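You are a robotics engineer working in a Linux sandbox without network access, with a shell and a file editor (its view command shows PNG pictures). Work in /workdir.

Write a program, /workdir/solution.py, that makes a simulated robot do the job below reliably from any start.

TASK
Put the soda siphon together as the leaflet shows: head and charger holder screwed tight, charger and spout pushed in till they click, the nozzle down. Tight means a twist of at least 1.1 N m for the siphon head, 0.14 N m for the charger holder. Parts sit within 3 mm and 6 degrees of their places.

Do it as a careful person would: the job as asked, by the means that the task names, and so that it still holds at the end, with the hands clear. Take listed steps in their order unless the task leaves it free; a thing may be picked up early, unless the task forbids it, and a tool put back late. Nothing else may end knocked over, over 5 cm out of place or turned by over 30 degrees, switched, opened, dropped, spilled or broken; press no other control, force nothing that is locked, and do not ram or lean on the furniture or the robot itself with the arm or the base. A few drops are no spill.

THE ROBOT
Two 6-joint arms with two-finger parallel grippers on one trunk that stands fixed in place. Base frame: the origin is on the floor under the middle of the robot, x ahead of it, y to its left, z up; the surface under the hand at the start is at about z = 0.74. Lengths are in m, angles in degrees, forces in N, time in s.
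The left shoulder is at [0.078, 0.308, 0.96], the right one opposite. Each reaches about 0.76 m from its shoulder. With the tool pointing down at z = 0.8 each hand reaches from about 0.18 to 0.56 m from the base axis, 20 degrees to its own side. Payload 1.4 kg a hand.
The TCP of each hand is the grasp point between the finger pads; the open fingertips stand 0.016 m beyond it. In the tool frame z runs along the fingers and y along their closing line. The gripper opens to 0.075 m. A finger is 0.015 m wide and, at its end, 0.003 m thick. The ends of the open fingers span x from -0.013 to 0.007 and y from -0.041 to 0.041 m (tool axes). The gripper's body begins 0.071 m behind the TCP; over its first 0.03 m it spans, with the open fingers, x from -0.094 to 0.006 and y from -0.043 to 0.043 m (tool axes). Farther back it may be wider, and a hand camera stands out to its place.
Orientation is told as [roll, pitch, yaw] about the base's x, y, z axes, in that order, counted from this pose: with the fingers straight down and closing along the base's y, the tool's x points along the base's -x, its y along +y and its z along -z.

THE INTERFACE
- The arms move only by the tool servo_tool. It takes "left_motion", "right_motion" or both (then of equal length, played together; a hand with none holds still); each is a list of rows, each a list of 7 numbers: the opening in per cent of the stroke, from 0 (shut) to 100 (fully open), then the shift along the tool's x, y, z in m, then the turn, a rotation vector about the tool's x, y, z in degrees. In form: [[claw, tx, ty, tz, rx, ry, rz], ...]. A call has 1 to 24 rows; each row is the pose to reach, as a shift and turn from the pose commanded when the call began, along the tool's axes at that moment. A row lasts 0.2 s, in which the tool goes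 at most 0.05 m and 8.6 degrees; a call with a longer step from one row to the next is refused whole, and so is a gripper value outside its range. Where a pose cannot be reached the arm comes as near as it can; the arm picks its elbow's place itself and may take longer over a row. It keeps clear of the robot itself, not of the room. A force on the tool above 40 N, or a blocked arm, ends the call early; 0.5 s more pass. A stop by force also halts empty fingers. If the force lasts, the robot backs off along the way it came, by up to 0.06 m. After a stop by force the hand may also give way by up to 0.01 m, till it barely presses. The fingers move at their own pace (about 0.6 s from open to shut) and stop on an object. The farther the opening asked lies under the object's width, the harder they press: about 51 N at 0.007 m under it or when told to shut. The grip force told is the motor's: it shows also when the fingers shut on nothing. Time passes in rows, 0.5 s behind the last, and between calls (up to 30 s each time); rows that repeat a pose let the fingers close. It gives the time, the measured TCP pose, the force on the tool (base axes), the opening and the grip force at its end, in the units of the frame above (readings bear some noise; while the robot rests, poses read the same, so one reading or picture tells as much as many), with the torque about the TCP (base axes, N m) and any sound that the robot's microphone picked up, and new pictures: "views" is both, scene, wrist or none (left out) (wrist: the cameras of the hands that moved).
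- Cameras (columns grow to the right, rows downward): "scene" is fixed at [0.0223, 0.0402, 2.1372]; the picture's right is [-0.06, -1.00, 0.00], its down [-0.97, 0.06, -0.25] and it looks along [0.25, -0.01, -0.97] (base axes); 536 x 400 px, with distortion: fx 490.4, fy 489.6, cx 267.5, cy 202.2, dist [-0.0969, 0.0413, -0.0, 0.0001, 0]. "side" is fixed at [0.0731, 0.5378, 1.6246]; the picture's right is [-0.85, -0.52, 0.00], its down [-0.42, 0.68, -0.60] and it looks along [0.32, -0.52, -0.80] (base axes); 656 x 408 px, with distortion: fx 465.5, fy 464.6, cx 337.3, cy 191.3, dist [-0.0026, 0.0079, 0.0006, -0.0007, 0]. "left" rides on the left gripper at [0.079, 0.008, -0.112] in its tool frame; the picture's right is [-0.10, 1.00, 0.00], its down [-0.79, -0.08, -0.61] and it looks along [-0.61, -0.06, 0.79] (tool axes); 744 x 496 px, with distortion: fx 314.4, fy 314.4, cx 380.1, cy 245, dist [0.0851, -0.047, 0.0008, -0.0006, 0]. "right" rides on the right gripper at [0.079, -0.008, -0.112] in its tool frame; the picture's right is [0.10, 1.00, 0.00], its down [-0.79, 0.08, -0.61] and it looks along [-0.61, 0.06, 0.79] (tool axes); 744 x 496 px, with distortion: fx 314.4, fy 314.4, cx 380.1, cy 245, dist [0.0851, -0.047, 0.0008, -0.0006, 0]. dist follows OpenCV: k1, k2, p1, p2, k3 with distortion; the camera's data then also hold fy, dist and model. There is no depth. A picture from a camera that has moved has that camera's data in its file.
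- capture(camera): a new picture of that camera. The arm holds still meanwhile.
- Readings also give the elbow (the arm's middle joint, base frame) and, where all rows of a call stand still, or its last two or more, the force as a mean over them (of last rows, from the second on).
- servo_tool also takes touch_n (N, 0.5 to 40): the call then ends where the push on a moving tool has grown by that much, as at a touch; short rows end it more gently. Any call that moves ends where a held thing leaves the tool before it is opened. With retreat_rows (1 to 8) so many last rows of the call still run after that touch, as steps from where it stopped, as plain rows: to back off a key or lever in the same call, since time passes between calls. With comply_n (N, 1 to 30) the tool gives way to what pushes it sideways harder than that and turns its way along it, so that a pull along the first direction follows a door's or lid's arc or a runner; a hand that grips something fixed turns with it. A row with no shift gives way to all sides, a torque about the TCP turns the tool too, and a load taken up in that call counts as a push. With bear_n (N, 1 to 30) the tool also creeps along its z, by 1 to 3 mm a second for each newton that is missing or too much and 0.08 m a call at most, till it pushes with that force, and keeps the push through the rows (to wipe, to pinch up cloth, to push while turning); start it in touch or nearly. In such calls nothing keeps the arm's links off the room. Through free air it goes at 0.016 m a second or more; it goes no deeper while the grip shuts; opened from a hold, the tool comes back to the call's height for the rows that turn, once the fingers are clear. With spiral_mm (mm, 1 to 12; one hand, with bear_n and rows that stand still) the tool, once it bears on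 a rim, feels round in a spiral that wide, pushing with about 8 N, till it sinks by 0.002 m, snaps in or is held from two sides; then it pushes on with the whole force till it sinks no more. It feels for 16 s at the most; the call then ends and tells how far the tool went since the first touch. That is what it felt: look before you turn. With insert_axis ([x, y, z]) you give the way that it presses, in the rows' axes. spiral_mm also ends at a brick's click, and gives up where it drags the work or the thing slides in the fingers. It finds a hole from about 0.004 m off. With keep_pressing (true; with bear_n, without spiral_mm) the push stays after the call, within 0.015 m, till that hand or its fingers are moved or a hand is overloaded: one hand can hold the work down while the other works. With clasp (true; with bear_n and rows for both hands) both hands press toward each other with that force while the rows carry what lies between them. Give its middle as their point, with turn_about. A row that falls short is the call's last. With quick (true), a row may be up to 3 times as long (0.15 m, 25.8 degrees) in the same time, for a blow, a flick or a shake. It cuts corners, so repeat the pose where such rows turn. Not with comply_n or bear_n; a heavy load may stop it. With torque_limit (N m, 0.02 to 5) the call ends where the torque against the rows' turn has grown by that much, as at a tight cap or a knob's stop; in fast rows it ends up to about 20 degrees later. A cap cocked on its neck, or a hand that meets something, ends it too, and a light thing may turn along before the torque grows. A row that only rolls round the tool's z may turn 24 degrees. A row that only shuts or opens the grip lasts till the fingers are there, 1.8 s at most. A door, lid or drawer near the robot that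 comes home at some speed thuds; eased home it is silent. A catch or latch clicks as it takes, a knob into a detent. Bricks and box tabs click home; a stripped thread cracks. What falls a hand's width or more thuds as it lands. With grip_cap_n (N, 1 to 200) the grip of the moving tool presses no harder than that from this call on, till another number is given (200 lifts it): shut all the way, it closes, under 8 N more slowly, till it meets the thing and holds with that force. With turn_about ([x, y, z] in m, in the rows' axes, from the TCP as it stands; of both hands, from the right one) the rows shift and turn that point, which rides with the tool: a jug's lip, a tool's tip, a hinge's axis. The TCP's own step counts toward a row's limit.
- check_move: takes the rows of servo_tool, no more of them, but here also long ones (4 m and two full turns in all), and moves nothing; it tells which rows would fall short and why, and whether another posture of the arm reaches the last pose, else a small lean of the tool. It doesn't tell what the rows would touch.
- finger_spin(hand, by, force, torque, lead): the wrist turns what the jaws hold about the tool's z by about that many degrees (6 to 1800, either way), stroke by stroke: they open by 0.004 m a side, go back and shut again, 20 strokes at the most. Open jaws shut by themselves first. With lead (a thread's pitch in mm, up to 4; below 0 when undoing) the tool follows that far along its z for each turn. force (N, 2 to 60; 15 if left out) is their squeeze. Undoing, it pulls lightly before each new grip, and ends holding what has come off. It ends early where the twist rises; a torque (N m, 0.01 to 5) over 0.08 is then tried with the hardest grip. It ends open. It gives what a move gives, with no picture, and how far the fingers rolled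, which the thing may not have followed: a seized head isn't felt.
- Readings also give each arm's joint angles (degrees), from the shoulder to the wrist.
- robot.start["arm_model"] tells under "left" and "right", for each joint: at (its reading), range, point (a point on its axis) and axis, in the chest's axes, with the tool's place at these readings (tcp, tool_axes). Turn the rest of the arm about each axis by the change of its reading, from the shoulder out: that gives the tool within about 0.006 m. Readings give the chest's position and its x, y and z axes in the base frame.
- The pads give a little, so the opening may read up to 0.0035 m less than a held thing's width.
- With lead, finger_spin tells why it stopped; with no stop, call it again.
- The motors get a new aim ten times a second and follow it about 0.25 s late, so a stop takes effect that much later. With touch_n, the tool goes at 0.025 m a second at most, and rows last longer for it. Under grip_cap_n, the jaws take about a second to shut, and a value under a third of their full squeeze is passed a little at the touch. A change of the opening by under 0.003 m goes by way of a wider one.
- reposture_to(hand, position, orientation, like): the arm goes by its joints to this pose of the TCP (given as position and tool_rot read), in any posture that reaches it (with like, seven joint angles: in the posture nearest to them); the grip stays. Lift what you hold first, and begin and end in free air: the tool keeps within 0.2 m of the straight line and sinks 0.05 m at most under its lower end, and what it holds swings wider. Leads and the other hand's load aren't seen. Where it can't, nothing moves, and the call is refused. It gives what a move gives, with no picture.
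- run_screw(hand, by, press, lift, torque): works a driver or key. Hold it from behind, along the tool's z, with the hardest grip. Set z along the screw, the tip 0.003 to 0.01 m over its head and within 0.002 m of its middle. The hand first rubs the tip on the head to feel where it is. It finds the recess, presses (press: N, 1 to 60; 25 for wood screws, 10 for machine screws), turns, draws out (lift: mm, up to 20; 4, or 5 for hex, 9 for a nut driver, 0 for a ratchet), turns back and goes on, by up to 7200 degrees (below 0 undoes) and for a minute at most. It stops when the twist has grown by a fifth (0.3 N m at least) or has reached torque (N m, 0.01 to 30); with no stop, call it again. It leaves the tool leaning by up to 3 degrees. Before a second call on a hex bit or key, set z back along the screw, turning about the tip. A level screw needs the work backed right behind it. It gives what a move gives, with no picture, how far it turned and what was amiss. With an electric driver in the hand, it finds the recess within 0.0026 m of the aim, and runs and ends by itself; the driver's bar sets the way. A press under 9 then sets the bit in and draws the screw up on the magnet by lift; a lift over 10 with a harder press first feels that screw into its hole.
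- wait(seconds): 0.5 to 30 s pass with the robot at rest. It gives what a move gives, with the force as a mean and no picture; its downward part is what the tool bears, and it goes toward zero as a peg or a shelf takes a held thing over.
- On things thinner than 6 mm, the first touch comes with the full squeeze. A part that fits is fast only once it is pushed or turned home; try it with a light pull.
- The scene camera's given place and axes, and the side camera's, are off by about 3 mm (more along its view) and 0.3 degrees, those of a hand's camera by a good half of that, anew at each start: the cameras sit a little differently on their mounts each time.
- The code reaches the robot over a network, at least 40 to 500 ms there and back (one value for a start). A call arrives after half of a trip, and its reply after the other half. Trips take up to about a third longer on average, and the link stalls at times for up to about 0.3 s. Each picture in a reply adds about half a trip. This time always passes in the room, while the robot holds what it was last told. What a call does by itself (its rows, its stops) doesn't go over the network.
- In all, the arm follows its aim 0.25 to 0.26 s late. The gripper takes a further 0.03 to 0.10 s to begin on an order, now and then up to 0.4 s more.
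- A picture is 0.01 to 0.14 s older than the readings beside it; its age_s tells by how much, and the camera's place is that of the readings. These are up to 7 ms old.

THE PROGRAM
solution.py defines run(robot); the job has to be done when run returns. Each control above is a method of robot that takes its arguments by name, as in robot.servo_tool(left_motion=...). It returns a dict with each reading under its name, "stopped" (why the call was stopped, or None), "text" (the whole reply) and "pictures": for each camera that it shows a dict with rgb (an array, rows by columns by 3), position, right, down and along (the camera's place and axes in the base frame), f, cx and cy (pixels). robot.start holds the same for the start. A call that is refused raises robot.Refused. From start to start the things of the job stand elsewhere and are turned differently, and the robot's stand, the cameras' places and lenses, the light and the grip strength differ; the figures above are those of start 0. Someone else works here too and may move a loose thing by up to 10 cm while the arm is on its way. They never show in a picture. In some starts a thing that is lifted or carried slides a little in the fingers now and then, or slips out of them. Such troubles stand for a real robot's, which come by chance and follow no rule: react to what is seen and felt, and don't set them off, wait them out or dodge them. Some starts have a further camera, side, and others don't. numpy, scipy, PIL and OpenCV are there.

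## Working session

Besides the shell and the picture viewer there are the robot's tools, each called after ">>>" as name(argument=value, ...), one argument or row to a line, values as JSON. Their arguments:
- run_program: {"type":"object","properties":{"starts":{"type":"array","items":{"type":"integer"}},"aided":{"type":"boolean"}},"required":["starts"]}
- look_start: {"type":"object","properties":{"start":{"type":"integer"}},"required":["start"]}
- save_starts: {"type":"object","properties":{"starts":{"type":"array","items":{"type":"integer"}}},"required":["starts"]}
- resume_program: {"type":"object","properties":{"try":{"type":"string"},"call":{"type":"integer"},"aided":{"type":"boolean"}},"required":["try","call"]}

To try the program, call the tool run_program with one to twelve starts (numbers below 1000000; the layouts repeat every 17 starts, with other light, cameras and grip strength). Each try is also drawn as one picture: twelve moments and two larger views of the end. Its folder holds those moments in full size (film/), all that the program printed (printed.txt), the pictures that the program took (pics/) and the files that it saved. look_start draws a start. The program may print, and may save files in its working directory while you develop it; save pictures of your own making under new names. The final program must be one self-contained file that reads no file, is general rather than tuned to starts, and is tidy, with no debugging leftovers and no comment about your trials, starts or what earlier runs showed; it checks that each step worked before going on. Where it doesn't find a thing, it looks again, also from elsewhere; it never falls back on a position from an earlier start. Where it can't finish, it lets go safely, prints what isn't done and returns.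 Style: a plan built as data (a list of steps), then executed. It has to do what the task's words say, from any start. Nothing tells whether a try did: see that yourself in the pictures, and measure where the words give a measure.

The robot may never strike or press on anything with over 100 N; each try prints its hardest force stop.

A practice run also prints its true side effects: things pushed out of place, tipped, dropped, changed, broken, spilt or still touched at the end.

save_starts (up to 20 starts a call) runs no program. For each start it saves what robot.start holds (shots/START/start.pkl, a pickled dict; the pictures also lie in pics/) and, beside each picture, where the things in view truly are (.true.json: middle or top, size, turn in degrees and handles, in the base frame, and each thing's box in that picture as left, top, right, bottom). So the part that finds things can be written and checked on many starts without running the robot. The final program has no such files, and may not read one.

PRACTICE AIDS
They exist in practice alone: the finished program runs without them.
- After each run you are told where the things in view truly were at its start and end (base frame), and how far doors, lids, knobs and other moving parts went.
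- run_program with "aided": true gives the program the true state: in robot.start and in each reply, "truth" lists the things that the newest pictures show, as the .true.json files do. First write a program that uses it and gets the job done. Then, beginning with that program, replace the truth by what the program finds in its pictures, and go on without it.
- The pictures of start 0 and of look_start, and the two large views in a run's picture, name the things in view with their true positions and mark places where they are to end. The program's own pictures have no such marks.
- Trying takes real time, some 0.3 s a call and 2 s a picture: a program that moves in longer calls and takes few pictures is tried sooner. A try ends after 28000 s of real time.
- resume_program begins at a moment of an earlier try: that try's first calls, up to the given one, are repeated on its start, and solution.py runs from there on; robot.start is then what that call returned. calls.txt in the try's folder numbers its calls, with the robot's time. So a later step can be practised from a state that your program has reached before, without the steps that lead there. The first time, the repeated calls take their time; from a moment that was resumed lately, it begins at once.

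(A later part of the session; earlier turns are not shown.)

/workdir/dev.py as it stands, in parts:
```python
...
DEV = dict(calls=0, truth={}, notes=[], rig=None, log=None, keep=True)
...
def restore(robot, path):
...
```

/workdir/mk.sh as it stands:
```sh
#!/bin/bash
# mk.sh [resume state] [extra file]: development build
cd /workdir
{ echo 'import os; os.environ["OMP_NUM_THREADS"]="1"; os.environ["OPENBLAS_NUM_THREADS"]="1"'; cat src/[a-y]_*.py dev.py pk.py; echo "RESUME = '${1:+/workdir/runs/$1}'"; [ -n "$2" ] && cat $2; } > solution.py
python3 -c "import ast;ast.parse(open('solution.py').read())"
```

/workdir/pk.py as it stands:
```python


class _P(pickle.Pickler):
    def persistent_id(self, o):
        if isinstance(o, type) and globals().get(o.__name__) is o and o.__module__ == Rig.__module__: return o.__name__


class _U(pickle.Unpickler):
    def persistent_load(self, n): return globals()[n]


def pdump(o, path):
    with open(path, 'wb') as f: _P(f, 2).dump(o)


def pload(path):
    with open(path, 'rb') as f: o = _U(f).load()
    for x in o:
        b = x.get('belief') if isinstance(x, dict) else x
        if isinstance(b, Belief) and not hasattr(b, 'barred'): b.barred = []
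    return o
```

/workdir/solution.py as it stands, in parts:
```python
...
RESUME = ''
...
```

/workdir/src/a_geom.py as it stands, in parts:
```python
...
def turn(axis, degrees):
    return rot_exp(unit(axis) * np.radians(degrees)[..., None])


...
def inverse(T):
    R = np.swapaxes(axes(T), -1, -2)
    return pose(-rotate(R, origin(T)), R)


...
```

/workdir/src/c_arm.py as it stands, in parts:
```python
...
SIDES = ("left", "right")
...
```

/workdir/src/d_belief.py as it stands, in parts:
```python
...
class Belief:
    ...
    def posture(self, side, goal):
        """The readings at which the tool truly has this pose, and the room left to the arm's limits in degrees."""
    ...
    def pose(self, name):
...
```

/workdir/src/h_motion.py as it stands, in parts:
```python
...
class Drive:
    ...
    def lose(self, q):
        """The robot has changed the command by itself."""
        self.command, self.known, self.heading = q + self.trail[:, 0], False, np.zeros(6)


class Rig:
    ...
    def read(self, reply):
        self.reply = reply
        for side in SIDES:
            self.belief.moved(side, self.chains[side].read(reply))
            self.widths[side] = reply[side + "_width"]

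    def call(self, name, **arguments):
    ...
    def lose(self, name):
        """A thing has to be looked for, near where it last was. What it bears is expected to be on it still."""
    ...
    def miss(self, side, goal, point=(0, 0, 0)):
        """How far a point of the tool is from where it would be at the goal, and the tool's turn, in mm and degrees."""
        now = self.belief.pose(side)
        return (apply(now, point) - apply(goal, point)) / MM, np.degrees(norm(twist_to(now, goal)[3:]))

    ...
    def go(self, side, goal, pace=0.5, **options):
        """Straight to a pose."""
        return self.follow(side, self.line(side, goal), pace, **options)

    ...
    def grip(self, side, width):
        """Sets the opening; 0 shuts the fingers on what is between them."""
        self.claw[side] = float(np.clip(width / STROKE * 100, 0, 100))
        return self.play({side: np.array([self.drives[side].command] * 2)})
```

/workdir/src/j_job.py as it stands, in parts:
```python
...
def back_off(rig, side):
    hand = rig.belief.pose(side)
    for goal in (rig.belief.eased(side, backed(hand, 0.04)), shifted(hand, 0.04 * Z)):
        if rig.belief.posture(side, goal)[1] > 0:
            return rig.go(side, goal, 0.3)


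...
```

View /workdir/v.png

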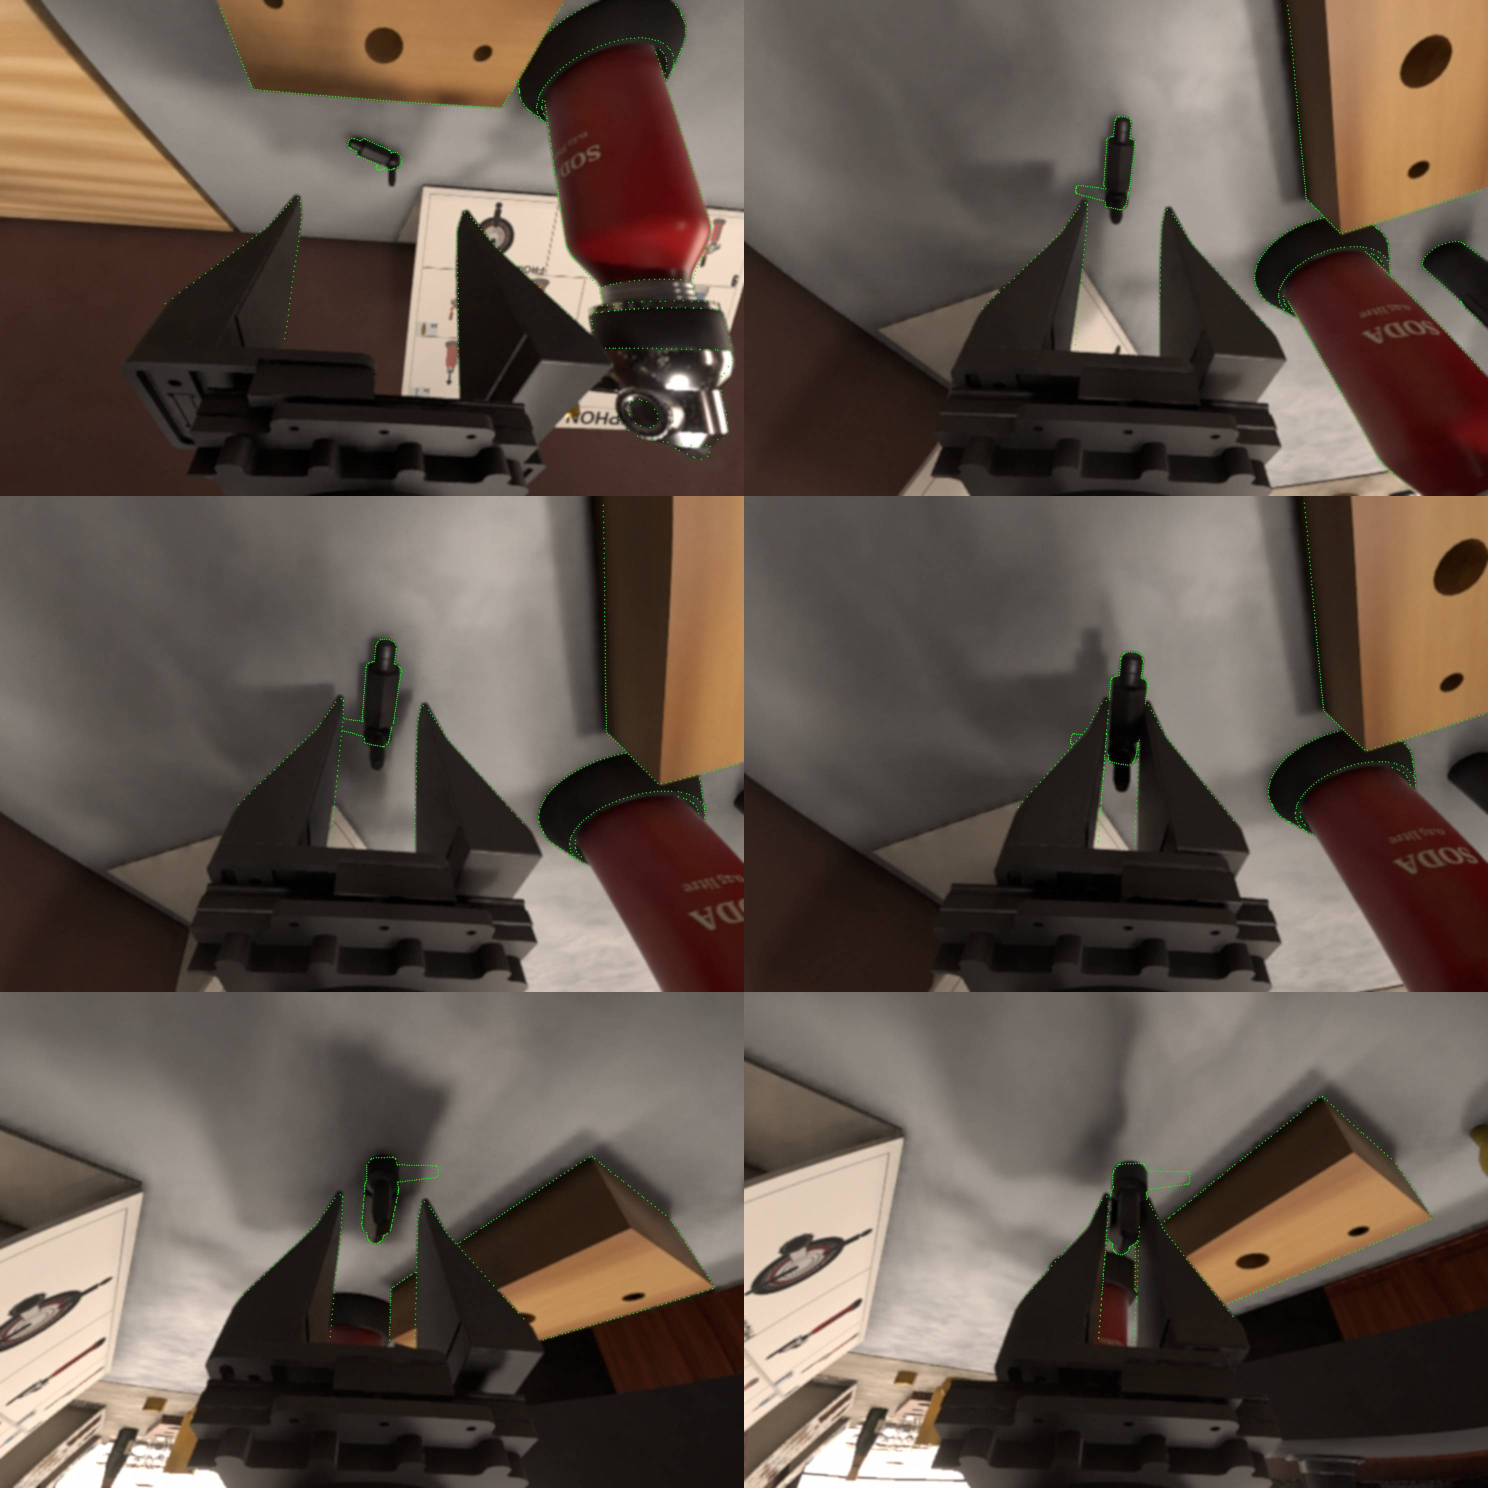

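```bash
cd /workdir; for s in 53 54 64; do echo "#### $s"; awk '/DROP spout/,0' runs/033_start$s/log.txt | grep "TAKE\|^!!\|^== \|spout in hand\|force on" | sed 's/  */ /g' | cut -c1-190 | awk '!/in hand/ || (n++%4==0)' | head -32; done
```

```text
#### 53
!! DROP spout [ 380.6 -166.5 889.3]
!! TROUBLE after call 358: the spout has slipped out of the fingers < fit insert hover travel follow play feel_grips
!! TROUBLE after call 383: no hand can put the spout in another place < fit free_place
 TAKE spout right cost 5.8 grip (-19, 0, 0) tilt 78 up 0.0
 spout in hand [19.1 0. 11.4] ax [ -0.3 -56.1 -11.6] to seat [ 43.4 -142.8 -156.9] 79.6deg sd [0.7 1.3 1.1] ERR [ 1.7 -1.6 -0.2] tilt 79/91
 TAKE spout right cost 23.8 grip (-19, 0, 0) tilt 69 up -0.2
 #422 833s servo r n2 p[ 268.1 -252.6 759.5] F[ -7.6 -10.5 33.5] T[-0.11, 0.16, 0.0] w14.7/60 stopped in row 1 (right hand): the force on the tool passed its limit at 41 N (the readings are 
 spout in hand [-16.5 -0.1 23.4] ax [ -9.5 53.7 -17.6] to seat [-247.6 -128.5 34.6] 70.8deg sd [1.8 1.3 1.6] ERR [-1.8 -1. 1.2] tilt 71/68
!! TROUBLE after call 434: the spout cannot be put down as it is held < fit insert hover
 TAKE spout right cost 23.1 grip (-19, 0, 0) tilt 69 up -0.2
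!! TROUBLE after call 452: the spout cannot be put down as it is held < fit insert hover
 spout in hand [-17.4 0.1 22.5] ax [-10.7 53.3 -18.1] to seat [-131.2 -73.7 -161.1] 77.6deg sd [1.5 1.4 1.3] ERR [-0. -3. 1.] tilt 78/80
 TAKE spout right cost 24.2 grip (-19, 0, 0) tilt 69 up -0.2
 #466 911s servo r n5 p[ 280. -252.1 762.5] F[-3.4 -2.6 11.6] T[-0.09, 0.36, 0.11] w36.6/0 stopped in row 4 (right hand): the force on the tool passed its limit at 49 N (the readings are fro
!! TROUBLE after call 468: the hand does not get to the spout < fit take grasp
 TAKE spout right cost 24.6 grip (-19, 0, 0) tilt 69 up -0.2
 #489 957s servo r n4 p[ 282.8 -249.6 762.7] F[ -8.5 -11.9 36.7] T[-0.08, 0.33, 0.08] w36.5/0 stopped in row 4 (right hand): the force on the tool passed its limit at 48 N (the readings are 
 #491 959s servo r n2 p[ 276.4 -249.7 760.5] F[-7. -8.2 33.8] T[-0.06, 0.18, 0.08] w21.2/0 stopped in row 1 (right hand): the force on the tool passed its limit at 42 N (the readings are fro
!! TROUBLE after call 493: the fingers did not close on the spout < fit take grasp
 TAKE spout right cost 22.9 grip (-19, 0, 0) tilt 69 up -0.2
 #524 1022s servo r n2 p[ 270.4 -247.9 761.5] F[-6.5 -9.1 34.6] T[-0.13, 0.26, 0.07] w29.1/0 stopped in row 1 (right hand): the force on the tool passed its limit at 42 N (the readings are f
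!! TROUBLE after call 526: the fingers did not close on the spout < fit take grasp
 TAKE spout right cost 22.9 grip (-19, 0, 0) tilt 69 up -0.2
 #557 1088s servo r n4 p[ 261.7 -245.9 762.3] F[ -8.5 -10.1 37.3] T[-0.14, 0.38, 0.08] w35.8/0 stopped in row 4 (right hand): the force on the tool passed its limit at 43 N (the readings are
!! TROUBLE after call 559: the hand does not get to the spout < fit take grasp
 TAKE spout right cost 24.0 grip (-19, 0, 0) tilt 69 up -0.2
 #564 1099s servo r n6 p[ 260.5 -251.6 762.8] F[-10.3 -11.6 35.6] T[-0.13, 0.45, 0.07] w35.9/0 stopped in row 6 (right hand): the force on the tool passed its limit at 43 N (the readings are
 #565 1101s servo r n6 p[ 260.4 -251.7 762.8] F[-3.6 -1.9 12.5] T[-0.1, 0.38, 0.07] w35.9/0 stopped in row 5 (right hand): the force on the tool passed its limit at 46 N (the readings are fr
 #566 1102s servo r n6 p[ 260.5 -251.8 762.9] F[-3.4 -1.8 12.7] T[-0.1, 0.4, 0.04] w35.9/0 stopped in row 5 (right hand): the force on the tool passed its limit at 45 N (the readings are fro
 #567 1104s servo r n6 p[ 260.5 -251.7 762.8] F[-10.5 -12. 38.1] T[-0.1, 0.39, 0.08] w35.9/0 stopped in row 6 (right hand): the force on the tool passed its limit at 45 N (the readings are f
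!! TROUBLE after call 568: the hand does not get to the spout < fit take grasp
 TAKE spout right cost 24.5 grip (-19, 0, 0) tilt 69 up -0.2
#### 54
!! DROP spout [ 248.3 -321.2 833.3]
!! TROUBLE after call 396: the spout has slipped out of the fingers < fit take go follow play feel_grips
!! TROUBLE after call 420: no hand can put the spout in another place < fit free_place
 TAKE spout right cost 3.0 grip (-19, 0, 0) tilt 78 up 0.0
 spout in hand [20.2 0.2 11.6] ax [ 0.6 -56.3 -10.7] to seat [-148.5 -98.7 -154.3] 80.3deg sd [1.5 1.3 1.5] ERR [-0.8 -1.2 -2. ] tilt 80/90
!! CRASH Traceback (most recent call last):
 L(f" TAKE {name} {c.side} cost {c.cost:.1f} grip {c.grip.at} tilt {degrees_between(c.grasp[:3, 2], -Z):.0f} up {c.grasp[2, 0]:.1f}")
!! TROUBLE after call 447: 'NoneType' object has no attribute 'at' < fit
 TAKE spout right cost 3.6 grip (-19, 0, 0) tilt 78 up 0.0
!! CRASH Traceback (most recent call last):
 L(f" TAKE {name} {c.side} cost {c.cost:.1f} grip {c.grip.at} tilt {degrees_between(c.grasp[:3, 2], -Z):.0f} up {c.grasp[2, 0]:.1f}")
!! TROUBLE after call 478: 'NoneType' object has no attribute 'at' < fit
 TAKE spout right cost 4.6 grip (-19, 0, 0) tilt 78 up 0.0
 spout in hand [18.6 0.1 10.9] ax [ 0.2 -56. -12.2] to seat [-127.7 -109.2 -154.3] 77.7deg sd [1.2 1.1 1.3] ERR [-0.7 -2.3 -2.3] tilt 77/90
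!! CRASH Traceback (most recent call last):
 L(f" TAKE {name} {c.side} cost {c.cost:.1f} grip {c.grip.at} tilt {degrees_between(c.grasp[:3, 2], -Z):.0f} up {c.grasp[2, 0]:.1f}")
!! TROUBLE after call 507: 'NoneType' object has no attribute 'at' < fit
 TAKE spout right cost 3.5 grip (-19, 0, 0) tilt 78 up 0.0
!! CRASH Traceback (most recent call last):
 L(f" TAKE {name} {c.side} cost {c.cost:.1f} grip {c.grip.at} tilt {degrees_between(c.grasp[:3, 2], -Z):.0f} up {c.grasp[2, 0]:.1f}")
!! TROUBLE after call 538: 'NoneType' object has no attribute 'at' < fit
 TAKE spout right cost 3.1 grip (-19, 0, 0) tilt 78 up 0.0
 spout in hand [19.5 0.2 10.3] ax [ 0.4 -56.2 -11.1] to seat [-131.2 -103.9 -153.2] 80.3deg sd [1.2 1. 1.3] ERR [-0.9 -2.3 -2.8] tilt 80/91
!! CRASH Traceback (most recent call last):
 L(f" TAKE {name} {c.side} cost {c.cost:.1f} grip {c.grip.at} tilt {degrees_between(c.grasp[:3, 2], -Z):.0f} up {c.grasp[2, 0]:.1f}")
!! TROUBLE after call 569: 'NoneType' object has no attribute 'at' < fit
 TAKE spout right cost 3.1 grip (-19, 0, 0) tilt 78 up 0.0
!! CRASH Traceback (most recent call last):
 L(f" TAKE {name} {c.side} cost {c.cost:.1f} grip {c.grip.at} tilt {degrees_between(c.grasp[:3, 2], -Z):.0f} up {c.grasp[2, 0]:.1f}")
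!! TROUBLE after call 599: 'NoneType' object has no attribute 'at' < fit
 TAKE spout right cost 3.1 grip (-19, 0, 0) tilt 78 up 0.0
 spout in hand [19. 0.1 10.7] ax [ 0.3 -56.1 -11.4] to seat [-129.8 -108.6 -153.9] 78.7deg sd [1.4 1.2 1.3] ERR [-1.4 -1.7 -1.7] tilt 79/90
#### 64
!! DROP spout [ 338. -278.7 832.9]
!! TROUBLE after call 406: the spout has slipped out of the fingers < fit take go follow play feel_grips
 TAKE spout right cost 3.3 grip (-19, 0, 0) tilt 78 up 0.0
 spout in hand [19.5 0.1 9.8] ax [ 0. -56.2 -11.1] to seat [ -61.6 -169.8 -153.3] 79.0deg sd [1. 1.5 1.3] ERR [ 0.5 -2.7 -2.8] tilt 79/91
 TAKE spout right cost 10.1 grip (-19, 0, 0) tilt 80 up -0.1
 spout in hand [-14.5 -0.8 16.7] ax [-2.8 57.1 -3.4] to seat [-207.1 -172.4 45.4] 86.4deg sd [1.7 1.4 1.6] ERR [-3.5 -3.5 4.1] tilt 87/69
!! TROUBLE after call 472: the spout cannot be put down as it is held < fit insert hover
!! TROUBLE after call 472: no hand can put the spout in another place < fit free_place free_place
!! TROUBLE after call 472: no hand can put the spout in another place < fit free_place free_place
 TAKE spout right cost 9.7 grip (-19, 0, 0) tilt 80 up -0.1
!! TROUBLE after call 487: the spout cannot be put down as it is held < fit insert hover
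 spout in hand [-14.9 -0.5 19.7] ax [-2.1 57.1 -4. ] to seat [ 11.5 -138.2 -157. ] 79.2deg sd [1. 1.4 0.9] ERR [-0.7 -8.4 1.7] tilt 79/92
 TAKE spout right cost 10.0 grip (-19, 0, 0) tilt 80 up -0.1
!! TROUBLE after call 516: the spout cannot be put down as it is held < fit insert hover
 TAKE spout right cost 10.2 grip (-19, 0, 0) tilt 80 up -0.1
!! TROUBLE after call 531: the spout cannot be put down as it is held < fit insert hover
 spout in hand [-15.5 0.4 18.8] ax [-0.7 57.2 -3.5] to seat [ 11.9 -140.3 -157.5] 79.6deg sd [1. 1.5 0.9] ERR [-1. -8.1 1.4] tilt 79/94
 TAKE spout right cost 10.0 grip (-19, 0, 0) tilt 80 up -0.1
!! TROUBLE after call 546: the spout cannot be put down as it is held < fit insert hover
 TAKE spout right cost 10.0 grip (-19, 0, 0) tilt 80 up -0.1
!! TROUBLE after call 561: the spout cannot be put down as it is held < fit insert hover
 spout in hand [-14.6 -0.9 19.9] ax [-2.9 57.1 -3.1] to seat [ 14.5 -137.8 -156. ] 78.6deg sd [1.1 1.6 0.9] ERR [-0.2 -8.4 1.7] tilt 78/93
 TAKE spout right cost 10.1 grip (-19, 0, 0) tilt 80 up -0.1
!! TROUBLE after call 577: the spout cannot be put down as it is held < fit insert hover
== FAILED
```

```bash
cd /workdir; sed -n 1,231p src/h_motion.py
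```

```text
# ---------------------------------------------------------------- moving

STROKE = 0.075
STIFFNESS = np.array([80, 80, 80, 10, 10, 10])
FRICTION = np.radians([0.32, 1.1, 0.66, 0.76, 0.58, 0.6])


class Trouble(Exception):
    """A step did not go as planned."""


class Drive:
    """The command of an arm's joints. They stick: a moving joint trails its command by middle +- band."""

    def __init__(self, q):
        self.command, self.known = q, True
        self.trail = np.c_[np.zeros(6), FRICTION]
        self.P = np.tile(np.diag(np.radians([0.25, 0.1]) ** 2), (6, 1, 1))
        self.heading = np.zeros(6)

    def edge(self, heading):
        return self.trail[:, 0] + heading * self.trail[:, 1]

    def lead(self, q, change):
        """How far the command must run ahead for the joints to go on from q by this change."""
        heading, lag = np.sign(change), self.command - q
        edge = self.edge(heading)
        taken_up = (heading == self.heading) & ((lag - edge) * heading > -0.5 * self.trail[:, 1])
        known = np.where(taken_up | ((lag - edge) * heading > 0), lag, edge - heading * np.radians(0.1))
        lead = edge + (known - edge) * np.exp(-np.abs(change) / np.radians(2))
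        return np.where(np.abs(change) > np.radians(0.02), lead, lag)

    def learn(self, before, goal, q):
        """Takes in where the joints came to rest after a move in free air."""
        moved, lag = np.minimum((q - before) * np.sign(goal - before), np.abs(goal - before)) > np.radians(0.15), self.command - q
        self.heading = np.where(moved, np.sign(q - before), self.heading)
        if not self.known:
            self.command, self.known = q + np.where(moved, self.edge(self.heading), np.clip(lag, self.edge(-1), self.edge(1))), True
            self.P[:, 0, 0] += np.radians(0.25) ** 2
            return
        self.P += np.diag(np.radians([0.045, 0.008]) ** 2) * min(1 + effort(before, q), 30)
        H = np.c_[np.ones(6), self.heading] * moved[:, None]
        PH = rotate(self.P, H)
        gain = PH / (dot(H, PH) + np.radians(0.17) ** 2)[:, None]
        self.trail += gain * np.clip(lag - self.edge(self.heading), -0.025, 0.025)[:, None]
        self.trail[:, 1] = np.clip(self.trail[:, 1], 0.65 * FRICTION, 1.35 * FRICTION)
        self.P -= gain[:, :, None] * PH[:, None, :]

    def lose(self, q):
        """The robot has changed the command by itself."""
        self.command, self.known, self.heading = q + self.trail[:, 0], False, np.zeros(6)


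class Rig:
    """The robot with what is known of it, and its moves in true poses."""

    def __init__(self, robot):
        self.robot = robot
        self.chains = {side: Chain(robot.start, side) for side in SIDES}
        self.belief, self.widths = Belief(self.chains), {}
        self.eyes = Eyes(self.belief, self.widths, {})
        self.claw = {side: 100.0 for side in SIDES}
        self.grips, self.missing, self.heard, self.spot, self.steady = {}, {}, "", None, None
        self.read(robot.start)
        self.drives = {side: Drive(self.belief.q[side]) for side in SIDES}

    def read(self, reply):
        self.reply = reply
        for side in SIDES:
            self.belief.moved(side, self.chains[side].read(reply))
            self.widths[side] = reply[side + "_width"]

    def call(self, name, **arguments):
        try:
            reply = getattr(self.robot, name)(**arguments)
        except self.robot.Refused as refusal:
            raise Trouble(f"the robot refused a call ({refusal})") from None
        self.heard += str(reply.get("heard") or "")
        if "clock" in reply:
            self.read(reply)
        return reply

    def lose(self, name):
        """A thing has to be looked for, near where it last was. What it bears is expected to be on it still."""
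        belief = self.belief
        borne = [other for other in belief.stack(name) if other != name and belief.root(name) == name]
        self.missing[name] = belief.pose(name), {other: (belief.local[other], belief.parent[other]) for other in borne}
        for other in (name, *borne):
            belief.forget(other)
            self.eyes.misses[other] = 0

    def feel_grips(self):
        """Fingers that have shut all the way have lost what they held."""
        for side in [side for side in self.grips if self.widths[side] < 2.5 * MM]:
            name = self.belief.load(side)
            del self.grips[side]
            if name:
                self.lose(name)
            raise Trouble(f"the {name or 'siphon'} has slipped out of the fingers")

    def picture(self, side):
        return self.call("capture", camera=side)["pictures"][side]

    def commands(self, side, path, pace):
        """Joint commands, one to a row, that take the arm along a path of postures in spite of its sticking."""
        chain, drive = self.chains[side], copy.copy(self.drives[side])
        last, rows = self.belief.q[side], []
        for corner in path:
            change = corner - last
            dense = chain.frames(last + np.linspace(0, 1, 9)[:, None] * change)[0]
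            steps = twist_to(dense[:-1], dense[1:])
            size = 8 * max(norm(steps[:, :3]).max() / 0.04, np.degrees(norm(steps[:, 3:]).max()) / 7)
            count = int(max(size, effort(last, corner) / 8) / pace) + 1
            part = last + np.arange(1, count + 1)[:, None] / count * change + drive.lead(last, change)
            first = twist_to(*chain.frames(np.array([drive.command, part[0]]))[0])
            if norm(first[:3]) > 0.047 or np.degrees(norm(first[3:])) > 8.1:
                rows += list(np.linspace(drive.command, part[0], 4)[1:-1])
            rows += list(part)
            last, drive.command, drive.heading = corner, part[-1], np.sign(change)
        return np.array(rows)

    def rows(self, side, commands):
        now, *poses = self.chains[side].frames(np.vstack([self.drives[side].command, commands]))[0]
        steps = inverse(now) @ np.array(poses)
        return np.c_[np.full(len(steps), self.claw[side]), origin(steps), np.degrees(rot_log(axes(steps)))].tolist()

    def play(self, commands, **options):
        """Sends equally many commands to one arm or both; False if the call fell short."""
        for i in range(0, len(next(iter(commands.values()))), 24):
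            motions = {side + "_motion": self.rows(side, rows[i:i + 24]) for side, rows in commands.items()}
            reply = self.call("servo_tool", **motions, **options)
            done = not reply["stopped"] and "out of reach" not in reply["text"]
            for side, rows in commands.items():
                self.drives[side].command = rows[i:i + 24][-1]
                for row in re.findall(side + r" hand out of reach\D*(\d+)", reply["text"]):
                    self.belief.barred.append((side, self.belief.q | {side: rows[min(i + int(row), len(rows) - 1)]}))
                if not done:
                    self.drives[side].lose(self.belief.q[side])
            self.feel_grips()
            if not done:
                return False
        return True

    def follow(self, side, path, pace=0.8, free=True, rest=2, **options):
        """Runs along a path of postures. In free air the joints' lag is learnt from the readings."""
        path = np.vstack([self.belief.q[side], path])
        commands = self.commands(side, path[1:], pace)
        done = self.play({side: np.vstack([commands] + [commands[-1]] * rest)}, **options)
        if done and free and rest:
            self.drives[side].learn(*path[-2:], self.belief.q[side])
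        return done

    def strain(self, side, force=(0, 0, 0), at=(0, 0, 0), torque=(0, 0, 0)):
        """What the command needs in addition for the hand to exert a force at a point of the room, and a torque."""
        q = self.belief.q[side]
        J = self.chains[side].jacobian(q + self.belief.joint_errors(side, q))[1]
        return np.r_[force, torque + np.cross(at - origin(self.belief.pose(side)), force)] @ J / STIFFNESS

    def ramp(self, goals, rest=2):
        """Changes the commands of one arm or both evenly."""
        count = max(int(effort(self.drives[side].command, goal) / 2) + 1 for side, goal in goals.items())
        share = np.minimum(np.arange(1, count + rest + 1) / count, 1)[:, None]
        return self.play({side: self.drives[side].command * (1 - share) + goal * share for side, goal in goals.items()})

    def relax(self, *sides):
        """The arms cease to press."""
        self.ramp({side: self.belief.q[side] + self.drives[side].trail[:, 0] for side in sides})
        for side in sides:
            self.drives[side].heading = np.zeros(6)

    def miss(self, side, goal, point=(0, 0, 0)):
        """How far a point of the tool is from where it would be at the goal, and the tool's turn, in mm and degrees."""
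        now = self.belief.pose(side)
        return (apply(now, point) - apply(goal, point)) / MM, np.degrees(norm(twist_to(now, goal)[3:]))

    def line(self, side, goal, step=0.03):
        """Postures on the straight way of the tool to a pose."""
        now = self.belief.pose(side)
        twist = twist_to(now, goal)
        count = int(max(norm(twist[:3]) / step, np.degrees(norm(twist[3:])) / 15)) + 1
        path, room = self.belief.posture(side, nudged(now, twist * np.arange(1, count + 1)[:, None] / count))
        if room.min() < -1.5:
            raise Trouble(f"the {side} hand cannot reach its goal")
        return path

    def go(self, side, goal, pace=0.5, **options):
        """Straight to a pose."""
        return self.follow(side, self.line(side, goal), pace, **options)

    def trim(self, side, goal, mm, point=(0, 0, 0), loose=Z, tries=6):
        """Small moves until a point of the tool is within mm of its place, or within 2.5 mm along loose.
        Shoulder and elbow can only jump, so the wrist does the finest part."""
        for _ in range(tries):
            off, angle = self.miss(side, goal, point)
            across = np.eye(3) - np.outer(loose, loose)
            if abs(off @ loose) > 2.5 or angle > 1.5:
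                self.go(side, goal, 0.15)
                continue
            if norm(across @ off) < mm:
                return True
            q = self.belief.q[side]
            T, J = self.chains[side].jacobian(q)
            reach = across @ (carry(rotate(axes(T), point)) @ J)[:3, 3:5]
            change = np.linalg.solve(reach.T @ reach + 0.03 ** 2 * np.eye(2), -reach.T @ off * MM)
            if np.degrees(norm(change)) > 1.2:
                self.go(side, goal, 0.15)
                continue
            change[norm(reach.T) * np.abs(change) < 0.4 * mm * MM] = 0
            self.follow(side, q + np.r_[0, 0, 0, change, 0], 0.3)
        return False

    def travel(self, side, goal, pace=0.8):
        """Through free air to a posture."""
        for _ in range(3):
            width = max(self.widths[side], self.claw[side] / 100 * STROKE)
            path = route(Room(self.belief, self.widths, side, width), self.belief.q[side], goal)
            if path is None:
                break
            for i, corner in enumerate(path, 1):
                if not self.follow(side, corner, pace, rest=2 * (i == len(path))):
                    break
            else:
                return
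        raise Trouble(f"the {side} arm finds no free way")

    def grip(self, side, width):
        """Sets the opening; 0 shuts the fingers on what is between them."""
        self.claw[side] = float(np.clip(width / STROKE * 100, 0, 100))
        return self.play({side: np.array([self.drives[side].command] * 2)})
```

```bash
cd /workdir; awk '/#496 /,/== step 11/' runs/033_start66/log.txt | grep -v "go miss\|in hand" | sed 's/  */ /g' | cut -c1-200 | head -60
```

```text
 #496 1058s servo r n10 p[263.9 -92.4 944. ] F[ 0.6 -5.2 0.9] T[0.08, 0.09, -0.07] w15.6/58 
 #497 LOOK l spout=True,bottle=None left+0.53/1 char+0.69/0 head+0.41/1 spou+0.22/2
 #498 LOOK r spout=True,bottle=True righ+0.30/1 bott+0.47/2 foot+0.57/0 bloc+0.79/0 hold+0.77/1 spou+0.26/0
 #499 1060s servo r n4 p[266.7 -90.4 946.2] F[ 1.3 -4. 1.3] T[0.01, 0.12, -0.03] w15.6/57 
 #500 LOOK l spout=True,bottle=None left+0.52/1 char+0.68/0 head+0.45/1 spou+0.34/1
 #501 LOOK r spout=True,bottle=True righ+0.32/1 bott+0.48/2 foot+0.54/2 bloc+0.79/1 hold+0.75/1 spou+0.27/1
 #502 1064s servo r n3 p[268.2 -86.6 946.2] F[ 0.6 -3. 1.2] T[-0.02, 0.12, -0.01] w15.6/58 
 #503 1065s servo r n5 p[267.1 -90.7 947.9] F[ 1.1 -3.2 0.2] T[0.01, -0.09, 0.01] w15.6/58 
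 #504 1066s servo r n3 p[268. -89.1 946.8] F[ 0.6 -3.2 0.6] T[0.03, 0.04, -0.02] w15.6/58 
 #505 1068s servo r n3 p[268.7 -85.8 945.6] F[-0.4 -0.2 0.5] T[0.03, 0.1, -0.1] w15.6/58 
 #506 1069s servo r n4 p[266.8 -91.2 951.9] F[-0.9 5.2 -1.7] T[0.03, -0.1, 0.04] w15.6/58 
 #507 1071s servo r n3 p[266.4 -92.5 946.7] F[ 2.5 -4.4 0.5] T[-0.01, -0.07, -0.01] w15.6/58 
 trim False in 6 miss [-0.2 -2.4 -1.5] 0.7deg
 #508 1072s servo r n6 p[270.9 -80.6 947. ] F[ 0.5 -5.8 1.2] T[-0.01, -0.07, 0.0] w15.6/58 
 PUSH spout calls 1 miss [-1.5 -1. -1. ] to seat [-5.6 0.8 -1. ]
 #509 LOOK l spout=True,bottle=None left+0.50/1 char+0.65/0 head+0.42/1 spou+0.34/1
 #510 LOOK r spout=True,bottle=True righ+0.36/1 bott+0.45/1 foot+0.54/2 bloc+0.79/1 hold+0.76/1 head+0.33/2 spou+0.26/1
 #511 1076s servo l n3 p[309.5 -39.3 911.3] F[5.7 2.4 0. ] T[0.12, 0.01, -0.04] w50.5/58 r n3 p[271.4 -78.3 947.1] F[ 0.1 -5.8 0.8] T[0.0, -0.02, -0.01] w15.6/58 
 #512 1077s servo l n3 p[309.4 -39.1 911.1] F[ 8.2 5.6 -0. ] T[0.13, 0.07, -0.2] w50.5/58 r n3 p[272.5 -76.6 948. ] F[-4.5 -4.9 1.9] T[0.22, 0.04, 0.11] w15.5/58 heard: snap
 #513 1078s servo l n3 p[309. -39.3 911.3] F[7.7 6.1 0.5] T[-0.08, 0.14, -0.1] w50.5/58 r n3 p[272.4 -75.9 949. ] F[-4.7 -7.4 1. ] T[0.1, 0.04, 0.0] w15.5/58 
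 #514 1080s servo l n5 p[308.5 -38.7 911.4] F[ 0.1 -0.7 0.1] T[-0.2, 0.09, -0.03] w50.5/58 r n5 p[272.9 -76.9 947.7] F[-1.3 0.1 0.3] T[0.04, 0.02, 0.07] w15.5/58 
 #515 1081s servo r n2 p[273. -76.9 947.8] F[-0.4 -0.2 -0.4] T[0.01, 0.03, 0.02] w28.4/0 
 #516 1085s servo r n13 p[235.8 -68.1 957.2] F[ 3.3 -5.7 0.9] T[0.01, -0.07, 0.09] w28.4/0 
 foot on None [311.2 -35.8 740. ] tilt 0.3 yaw 47 true [0.323, -0.031, 0.751] z[0.74, 0.762] tilt 0 yaw -144.0
 bottle on foot [ 0.1 -0.8 5.5] tilt 0.2 yaw 51 true [0.322, -0.031, 0.828] z[0.745, 0.91] tilt 0 yaw -6.0
 sleeve on bottle [ 0.3 -0.3 115.7] tilt 0.4 yaw -24 true [0.321, -0.031, 0.888] z[0.86, 0.916] tilt 0 yaw -156.0
 tube on sleeve [ 1.2 -0.4 -94. ] tilt 0.3 yaw -127 true [0.321, -0.031, 0.852] z[0.766, 0.937] tilt 0 yaw 60.0
 gasket on tube [ 1.2 0. 154.9] tilt 0.2 yaw -127 true [0.321, -0.031, 0.925] z[0.921, 0.928] tilt 0 yaw -163.0
 head on bottle [ 0.2 0.2 154. ] tilt 0.3 yaw -29 true [0.345, -0.028, 0.933] z[0.898, 0.967] tilt 0 yaw -28.0
 spout on head [ -0.3 -32.5 45. ] tilt 0.1 yaw 61 true [0.29, -0.07, 0.946] z[0.933, 0.958] tilt 90 yaw 153.0
== step 10 fit ['charger'] after call 516 real 1558s cpu 214
 TAKE charger right cost 1.4 grip (0, 0, 42) tilt 20 up -0.3
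 #517 1087s servo r n3 p[ 233.9 -71.3 1009.5] F[-1.5 2.9 -0.6] T[0.03, -0.05, -0.01] w37.5/0 
 #518 1092s servo r n20 p[ 260.7 -253. 1006.6] F[3.9 1.5 3.3] T[-0.06, 0.03, -0.09] w37.5/0 
 #519 1096s servo r n16 p[ 234.7 -309.8 841.5] F[2.3 0.6 0.5] T[-0.13, 0.1, -0.07] w37.5/0 
 #520 LOOK r charger=True righ+0.56/1 foot+0.39/1 bloc+0.62/2 char+0.57/1
 #521 1099s servo r n9 p[ 236. -291.8 795.5] F[-0.1 -1.6 2.7] T[-0.07, 0.06, 0.04] w37.5/0 
 #522 LOOK r charger=True righ+0.57/1 bloc+0.64/1 char+0.54/1
 #523 1101s servo r n6 p[ 234.1 -288.1 781.8] F[ 0. -1.7 3.3] T[0.08, 0.01, 0.08] w37.5/0 
 #524 1102s servo r n4 p[ 239.8 -286. 783.9] F[ 4. -1.7 -1.8] T[-0.06, 0.05, 0.07] w37.5/0 
 trim True in 1 miss [0.1 0.1 0.1] 0.3deg
 #525 1104s servo r n2 p[ 239.6 -285.8 783.9] F[ 3.5 -2.1 -0.6] T[-0.07, 0.04, 0.02] w16.7/58 
 #526 1106s servo r n9 p[ 239.3 -285.6 831.5] F[ 0.2 -1.4 -3.9] T[0.02, -0.02, 0.04] w16.7/58 
 #527 LOOK r charger=True righ+0.39/1 bloc+0.78/1 char+0.48/0
 #528 1108s servo r n1 p[ 255.1 -279.3 843.7] F[-3.1 -1.5 -1.1] T[0.01, -0.08, 0.1] w16.7/58 
!! DROP charger [ 254.9 -279.7 799.8]
 #529 1110s servo r n5 p[ 251. -279.4 843.2] F[-2.8 -1.6 -0.6] T[0.07, -0.05, 0.09] w26.3/0 
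 #530 1112s servo r n5 p[ 250.9 -279.1 843.2] F[-3.9 -0.4 -0.5] T[0.03, -0.06, 0.08] w0.1/44 
!! TROUBLE after call 530: the charger has slipped out of the fingers < fit insert hover travel follow play feel_grips
 foot on None [311.4 -35.8 740. ] tilt 0.3 yaw 47 true [0.322, -0.031, 0.751] z[0.74, 0.762] tilt 0 yaw -144.0
 bottle on foot [ 0.1 -0.8 5.6] tilt 0.2 yaw 51 true [0.321, -0.031, 0.828] z[0.745, 0.91] tilt 0 yaw -6.0
 sleeve on bottle [ 0.3 -0.3 115.7] tilt 0.4 yaw -24 true [0.32, -0.031, 0.888] z[0.86, 0.916] tilt 0 yaw -156.0
 tube on sleeve [ 1.2 -0.5 -94. ] tilt 0.3 yaw -127 true [0.32, -0.031, 0.852] z[0.766, 0.937] tilt 0 yaw 60.0
 gasket on tube [ 1.2 0. 154.9] tilt 0.2 yaw -127 true [0.321, -0.031, 0.925] z[0.921, 0.928] tilt 0 yaw -163.0
 head on bottle [ 0.2 0.2 154. ] tilt 0.3 yaw -29 true [0.345, -0.029, 0.933] z[0.898, 0.967] tilt 0 yaw -28.0
 spout on head [ -0.3 -32.5 45. ] tilt 0.1 yaw 62 true [0.289, -0.07, 0.945] z[0.933, 0.958] tilt 90 yaw 151.0
 #531 1113s servo l n2 p[307.8 -39.1 912.6] F[-0.3 -0.1 -2. ] T[0.13, 0.0, 0.02] w68.9/0 
 #532 1116s servo l n12 p[322.4 -6.1 930.5] F[-6.8 -0.9 2.2] T[-0.11, 0.02, 0.01] w68.9/0 
 #533 LOOK l left+0.55/1 bott+0.57/2 foot+0.74/1 head+0.43/1 spou+0.44/1
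 #534 1118s servo l n4 p[321.5 -3.3 962.1] F[-0.1 -0.9 -2.7] T[-0.02, 0.04, 0.05] w68.9/0 
```

```bash
cd /workdir; cat > x8.py <<'E'
def run(robot):
    rig, _ = restore(robot, RESUME)
    rig.read(robot.start)
    b = rig.belief
    for s in SIDES: rig.drives[s].lose(b.q[s])
    rig.claw['right'] = 0
    hand, S = b.pose('right'), b.pose('spout')
    for a in (-10, -20, -30, -40, -50):
        goal = S @ pose(R=turn(X, a)) @ inverse(S) @ hand
        if b.posture('right', goal)[1] < 0: print('unreachable', a); break
        rig.go('right', goal, 0.3, free=False)
        rig.call('capture', camera='right')
        t = DEV['truth']['spout']
        print(a, rig.miss('right', goal), rig.reply['right_ft_torque'], rig.widths['right'], t['centre'], t['foot_top_z'], rig.heard)
    rig.grip('right', 0.03); back_off(rig, 'right'); rig.call('capture', camera='right'); t = DEV['truth']['spout']; print(t['centre'], t['foot_top_z'])
E
./mk.sh 033_start66/state10.pkl x8.py; grep -n "^51[2-6] " runs/033_start66/calls.txt
```

```text
512:512 1077.0 s servo_tool
513:513 1078.3 s servo_tool
514:514 1080.1 s servo_tool
515:515 1081.4 s servo_tool
516:516 1084.8 s servo_tool
```

>>> resume_program(
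  try="033_start66",
  call=514,
  aided=true,
)

```text
start 66: the program ran to its end; ended at 1067 s after 5 calls; force stops 0; side effects: siphon bottle is still touched; siphon sleeve is still touched; picture: runs/034_start66/film.png
truly, at the start (base frame, m): siphon foot middle [0.397, 0.108, 0.751], turned 67.0 degrees; siphon bottle middle [0.283, 0.077, 0.822], turned -76.0 degrees; neck sleeve middle [0.202, 0.062, 0.768], turned -29.0 degrees; riser tube middle [0.358, -0.043, 0.75], turned 71.0 degrees; head gasket middle [0.208, 0.166, 0.743], turned 58.0 degrees; siphon head middle [0.439, -0.217, 0.774], turned 170.0 degrees; siphon spout middle [0.292, -0.22, 0.778], turned -90.0 degrees; soda charger middle [0.253, -0.28, 0.772], turned 77.0 degrees; charger holder middle [0.238, -0.006, 0.777], turned 72.0 degrees; drying block middle [0.29, -0.17, 0.76], turned -90.0 degrees; leaflet middle [0.583, 0.104, 0.873], turned -90.0 degrees
truly, at the end (base frame, m): siphon foot middle [0.325, -0.024, 0.751], turned -172.0 degrees; siphon bottle middle [0.324, -0.028, 0.829], turned -85.0 degrees; neck sleeve middle [0.325, -0.031, 0.889], turned 126.0 degrees; riser tube middle [0.325, -0.03, 0.853], turned 144.0 degrees; head gasket middle [0.325, -0.035, 0.926], turned -71.0 degrees; siphon head middle [0.574, -0.169, 0.784], turned 62.0 degrees; siphon spout middle [0.295, -0.244, 0.778], turned -98.0 degrees; soda charger middle [0.253, -0.28, 0.772], turned 77.0 degrees; charger holder middle [0.238, -0.006, 0.777], turned 72.0 degrees; drying block middle [0.284, -0.189, 0.76], turned -80.0 degrees; leaflet middle [0.583, 0.104, 0.873], turned -90.0 degrees
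truly, parts that move: blue pizza box inner wall turns from 90 (shut) to 0 (open) degrees: 0 at the start, 0 to 0 on the way, 0 at the end
-10 (array([ 1.2, -6.7, -1. ]), np.float64(2.252752316710527)) [-0.01, 0.08, -0.08] 0.0 [0.295, -0.244, 0.778] [0.76, 0.795] snap
unreachable -20
[0.295, -0.244, 0.778] [0.76, 0.795]
```

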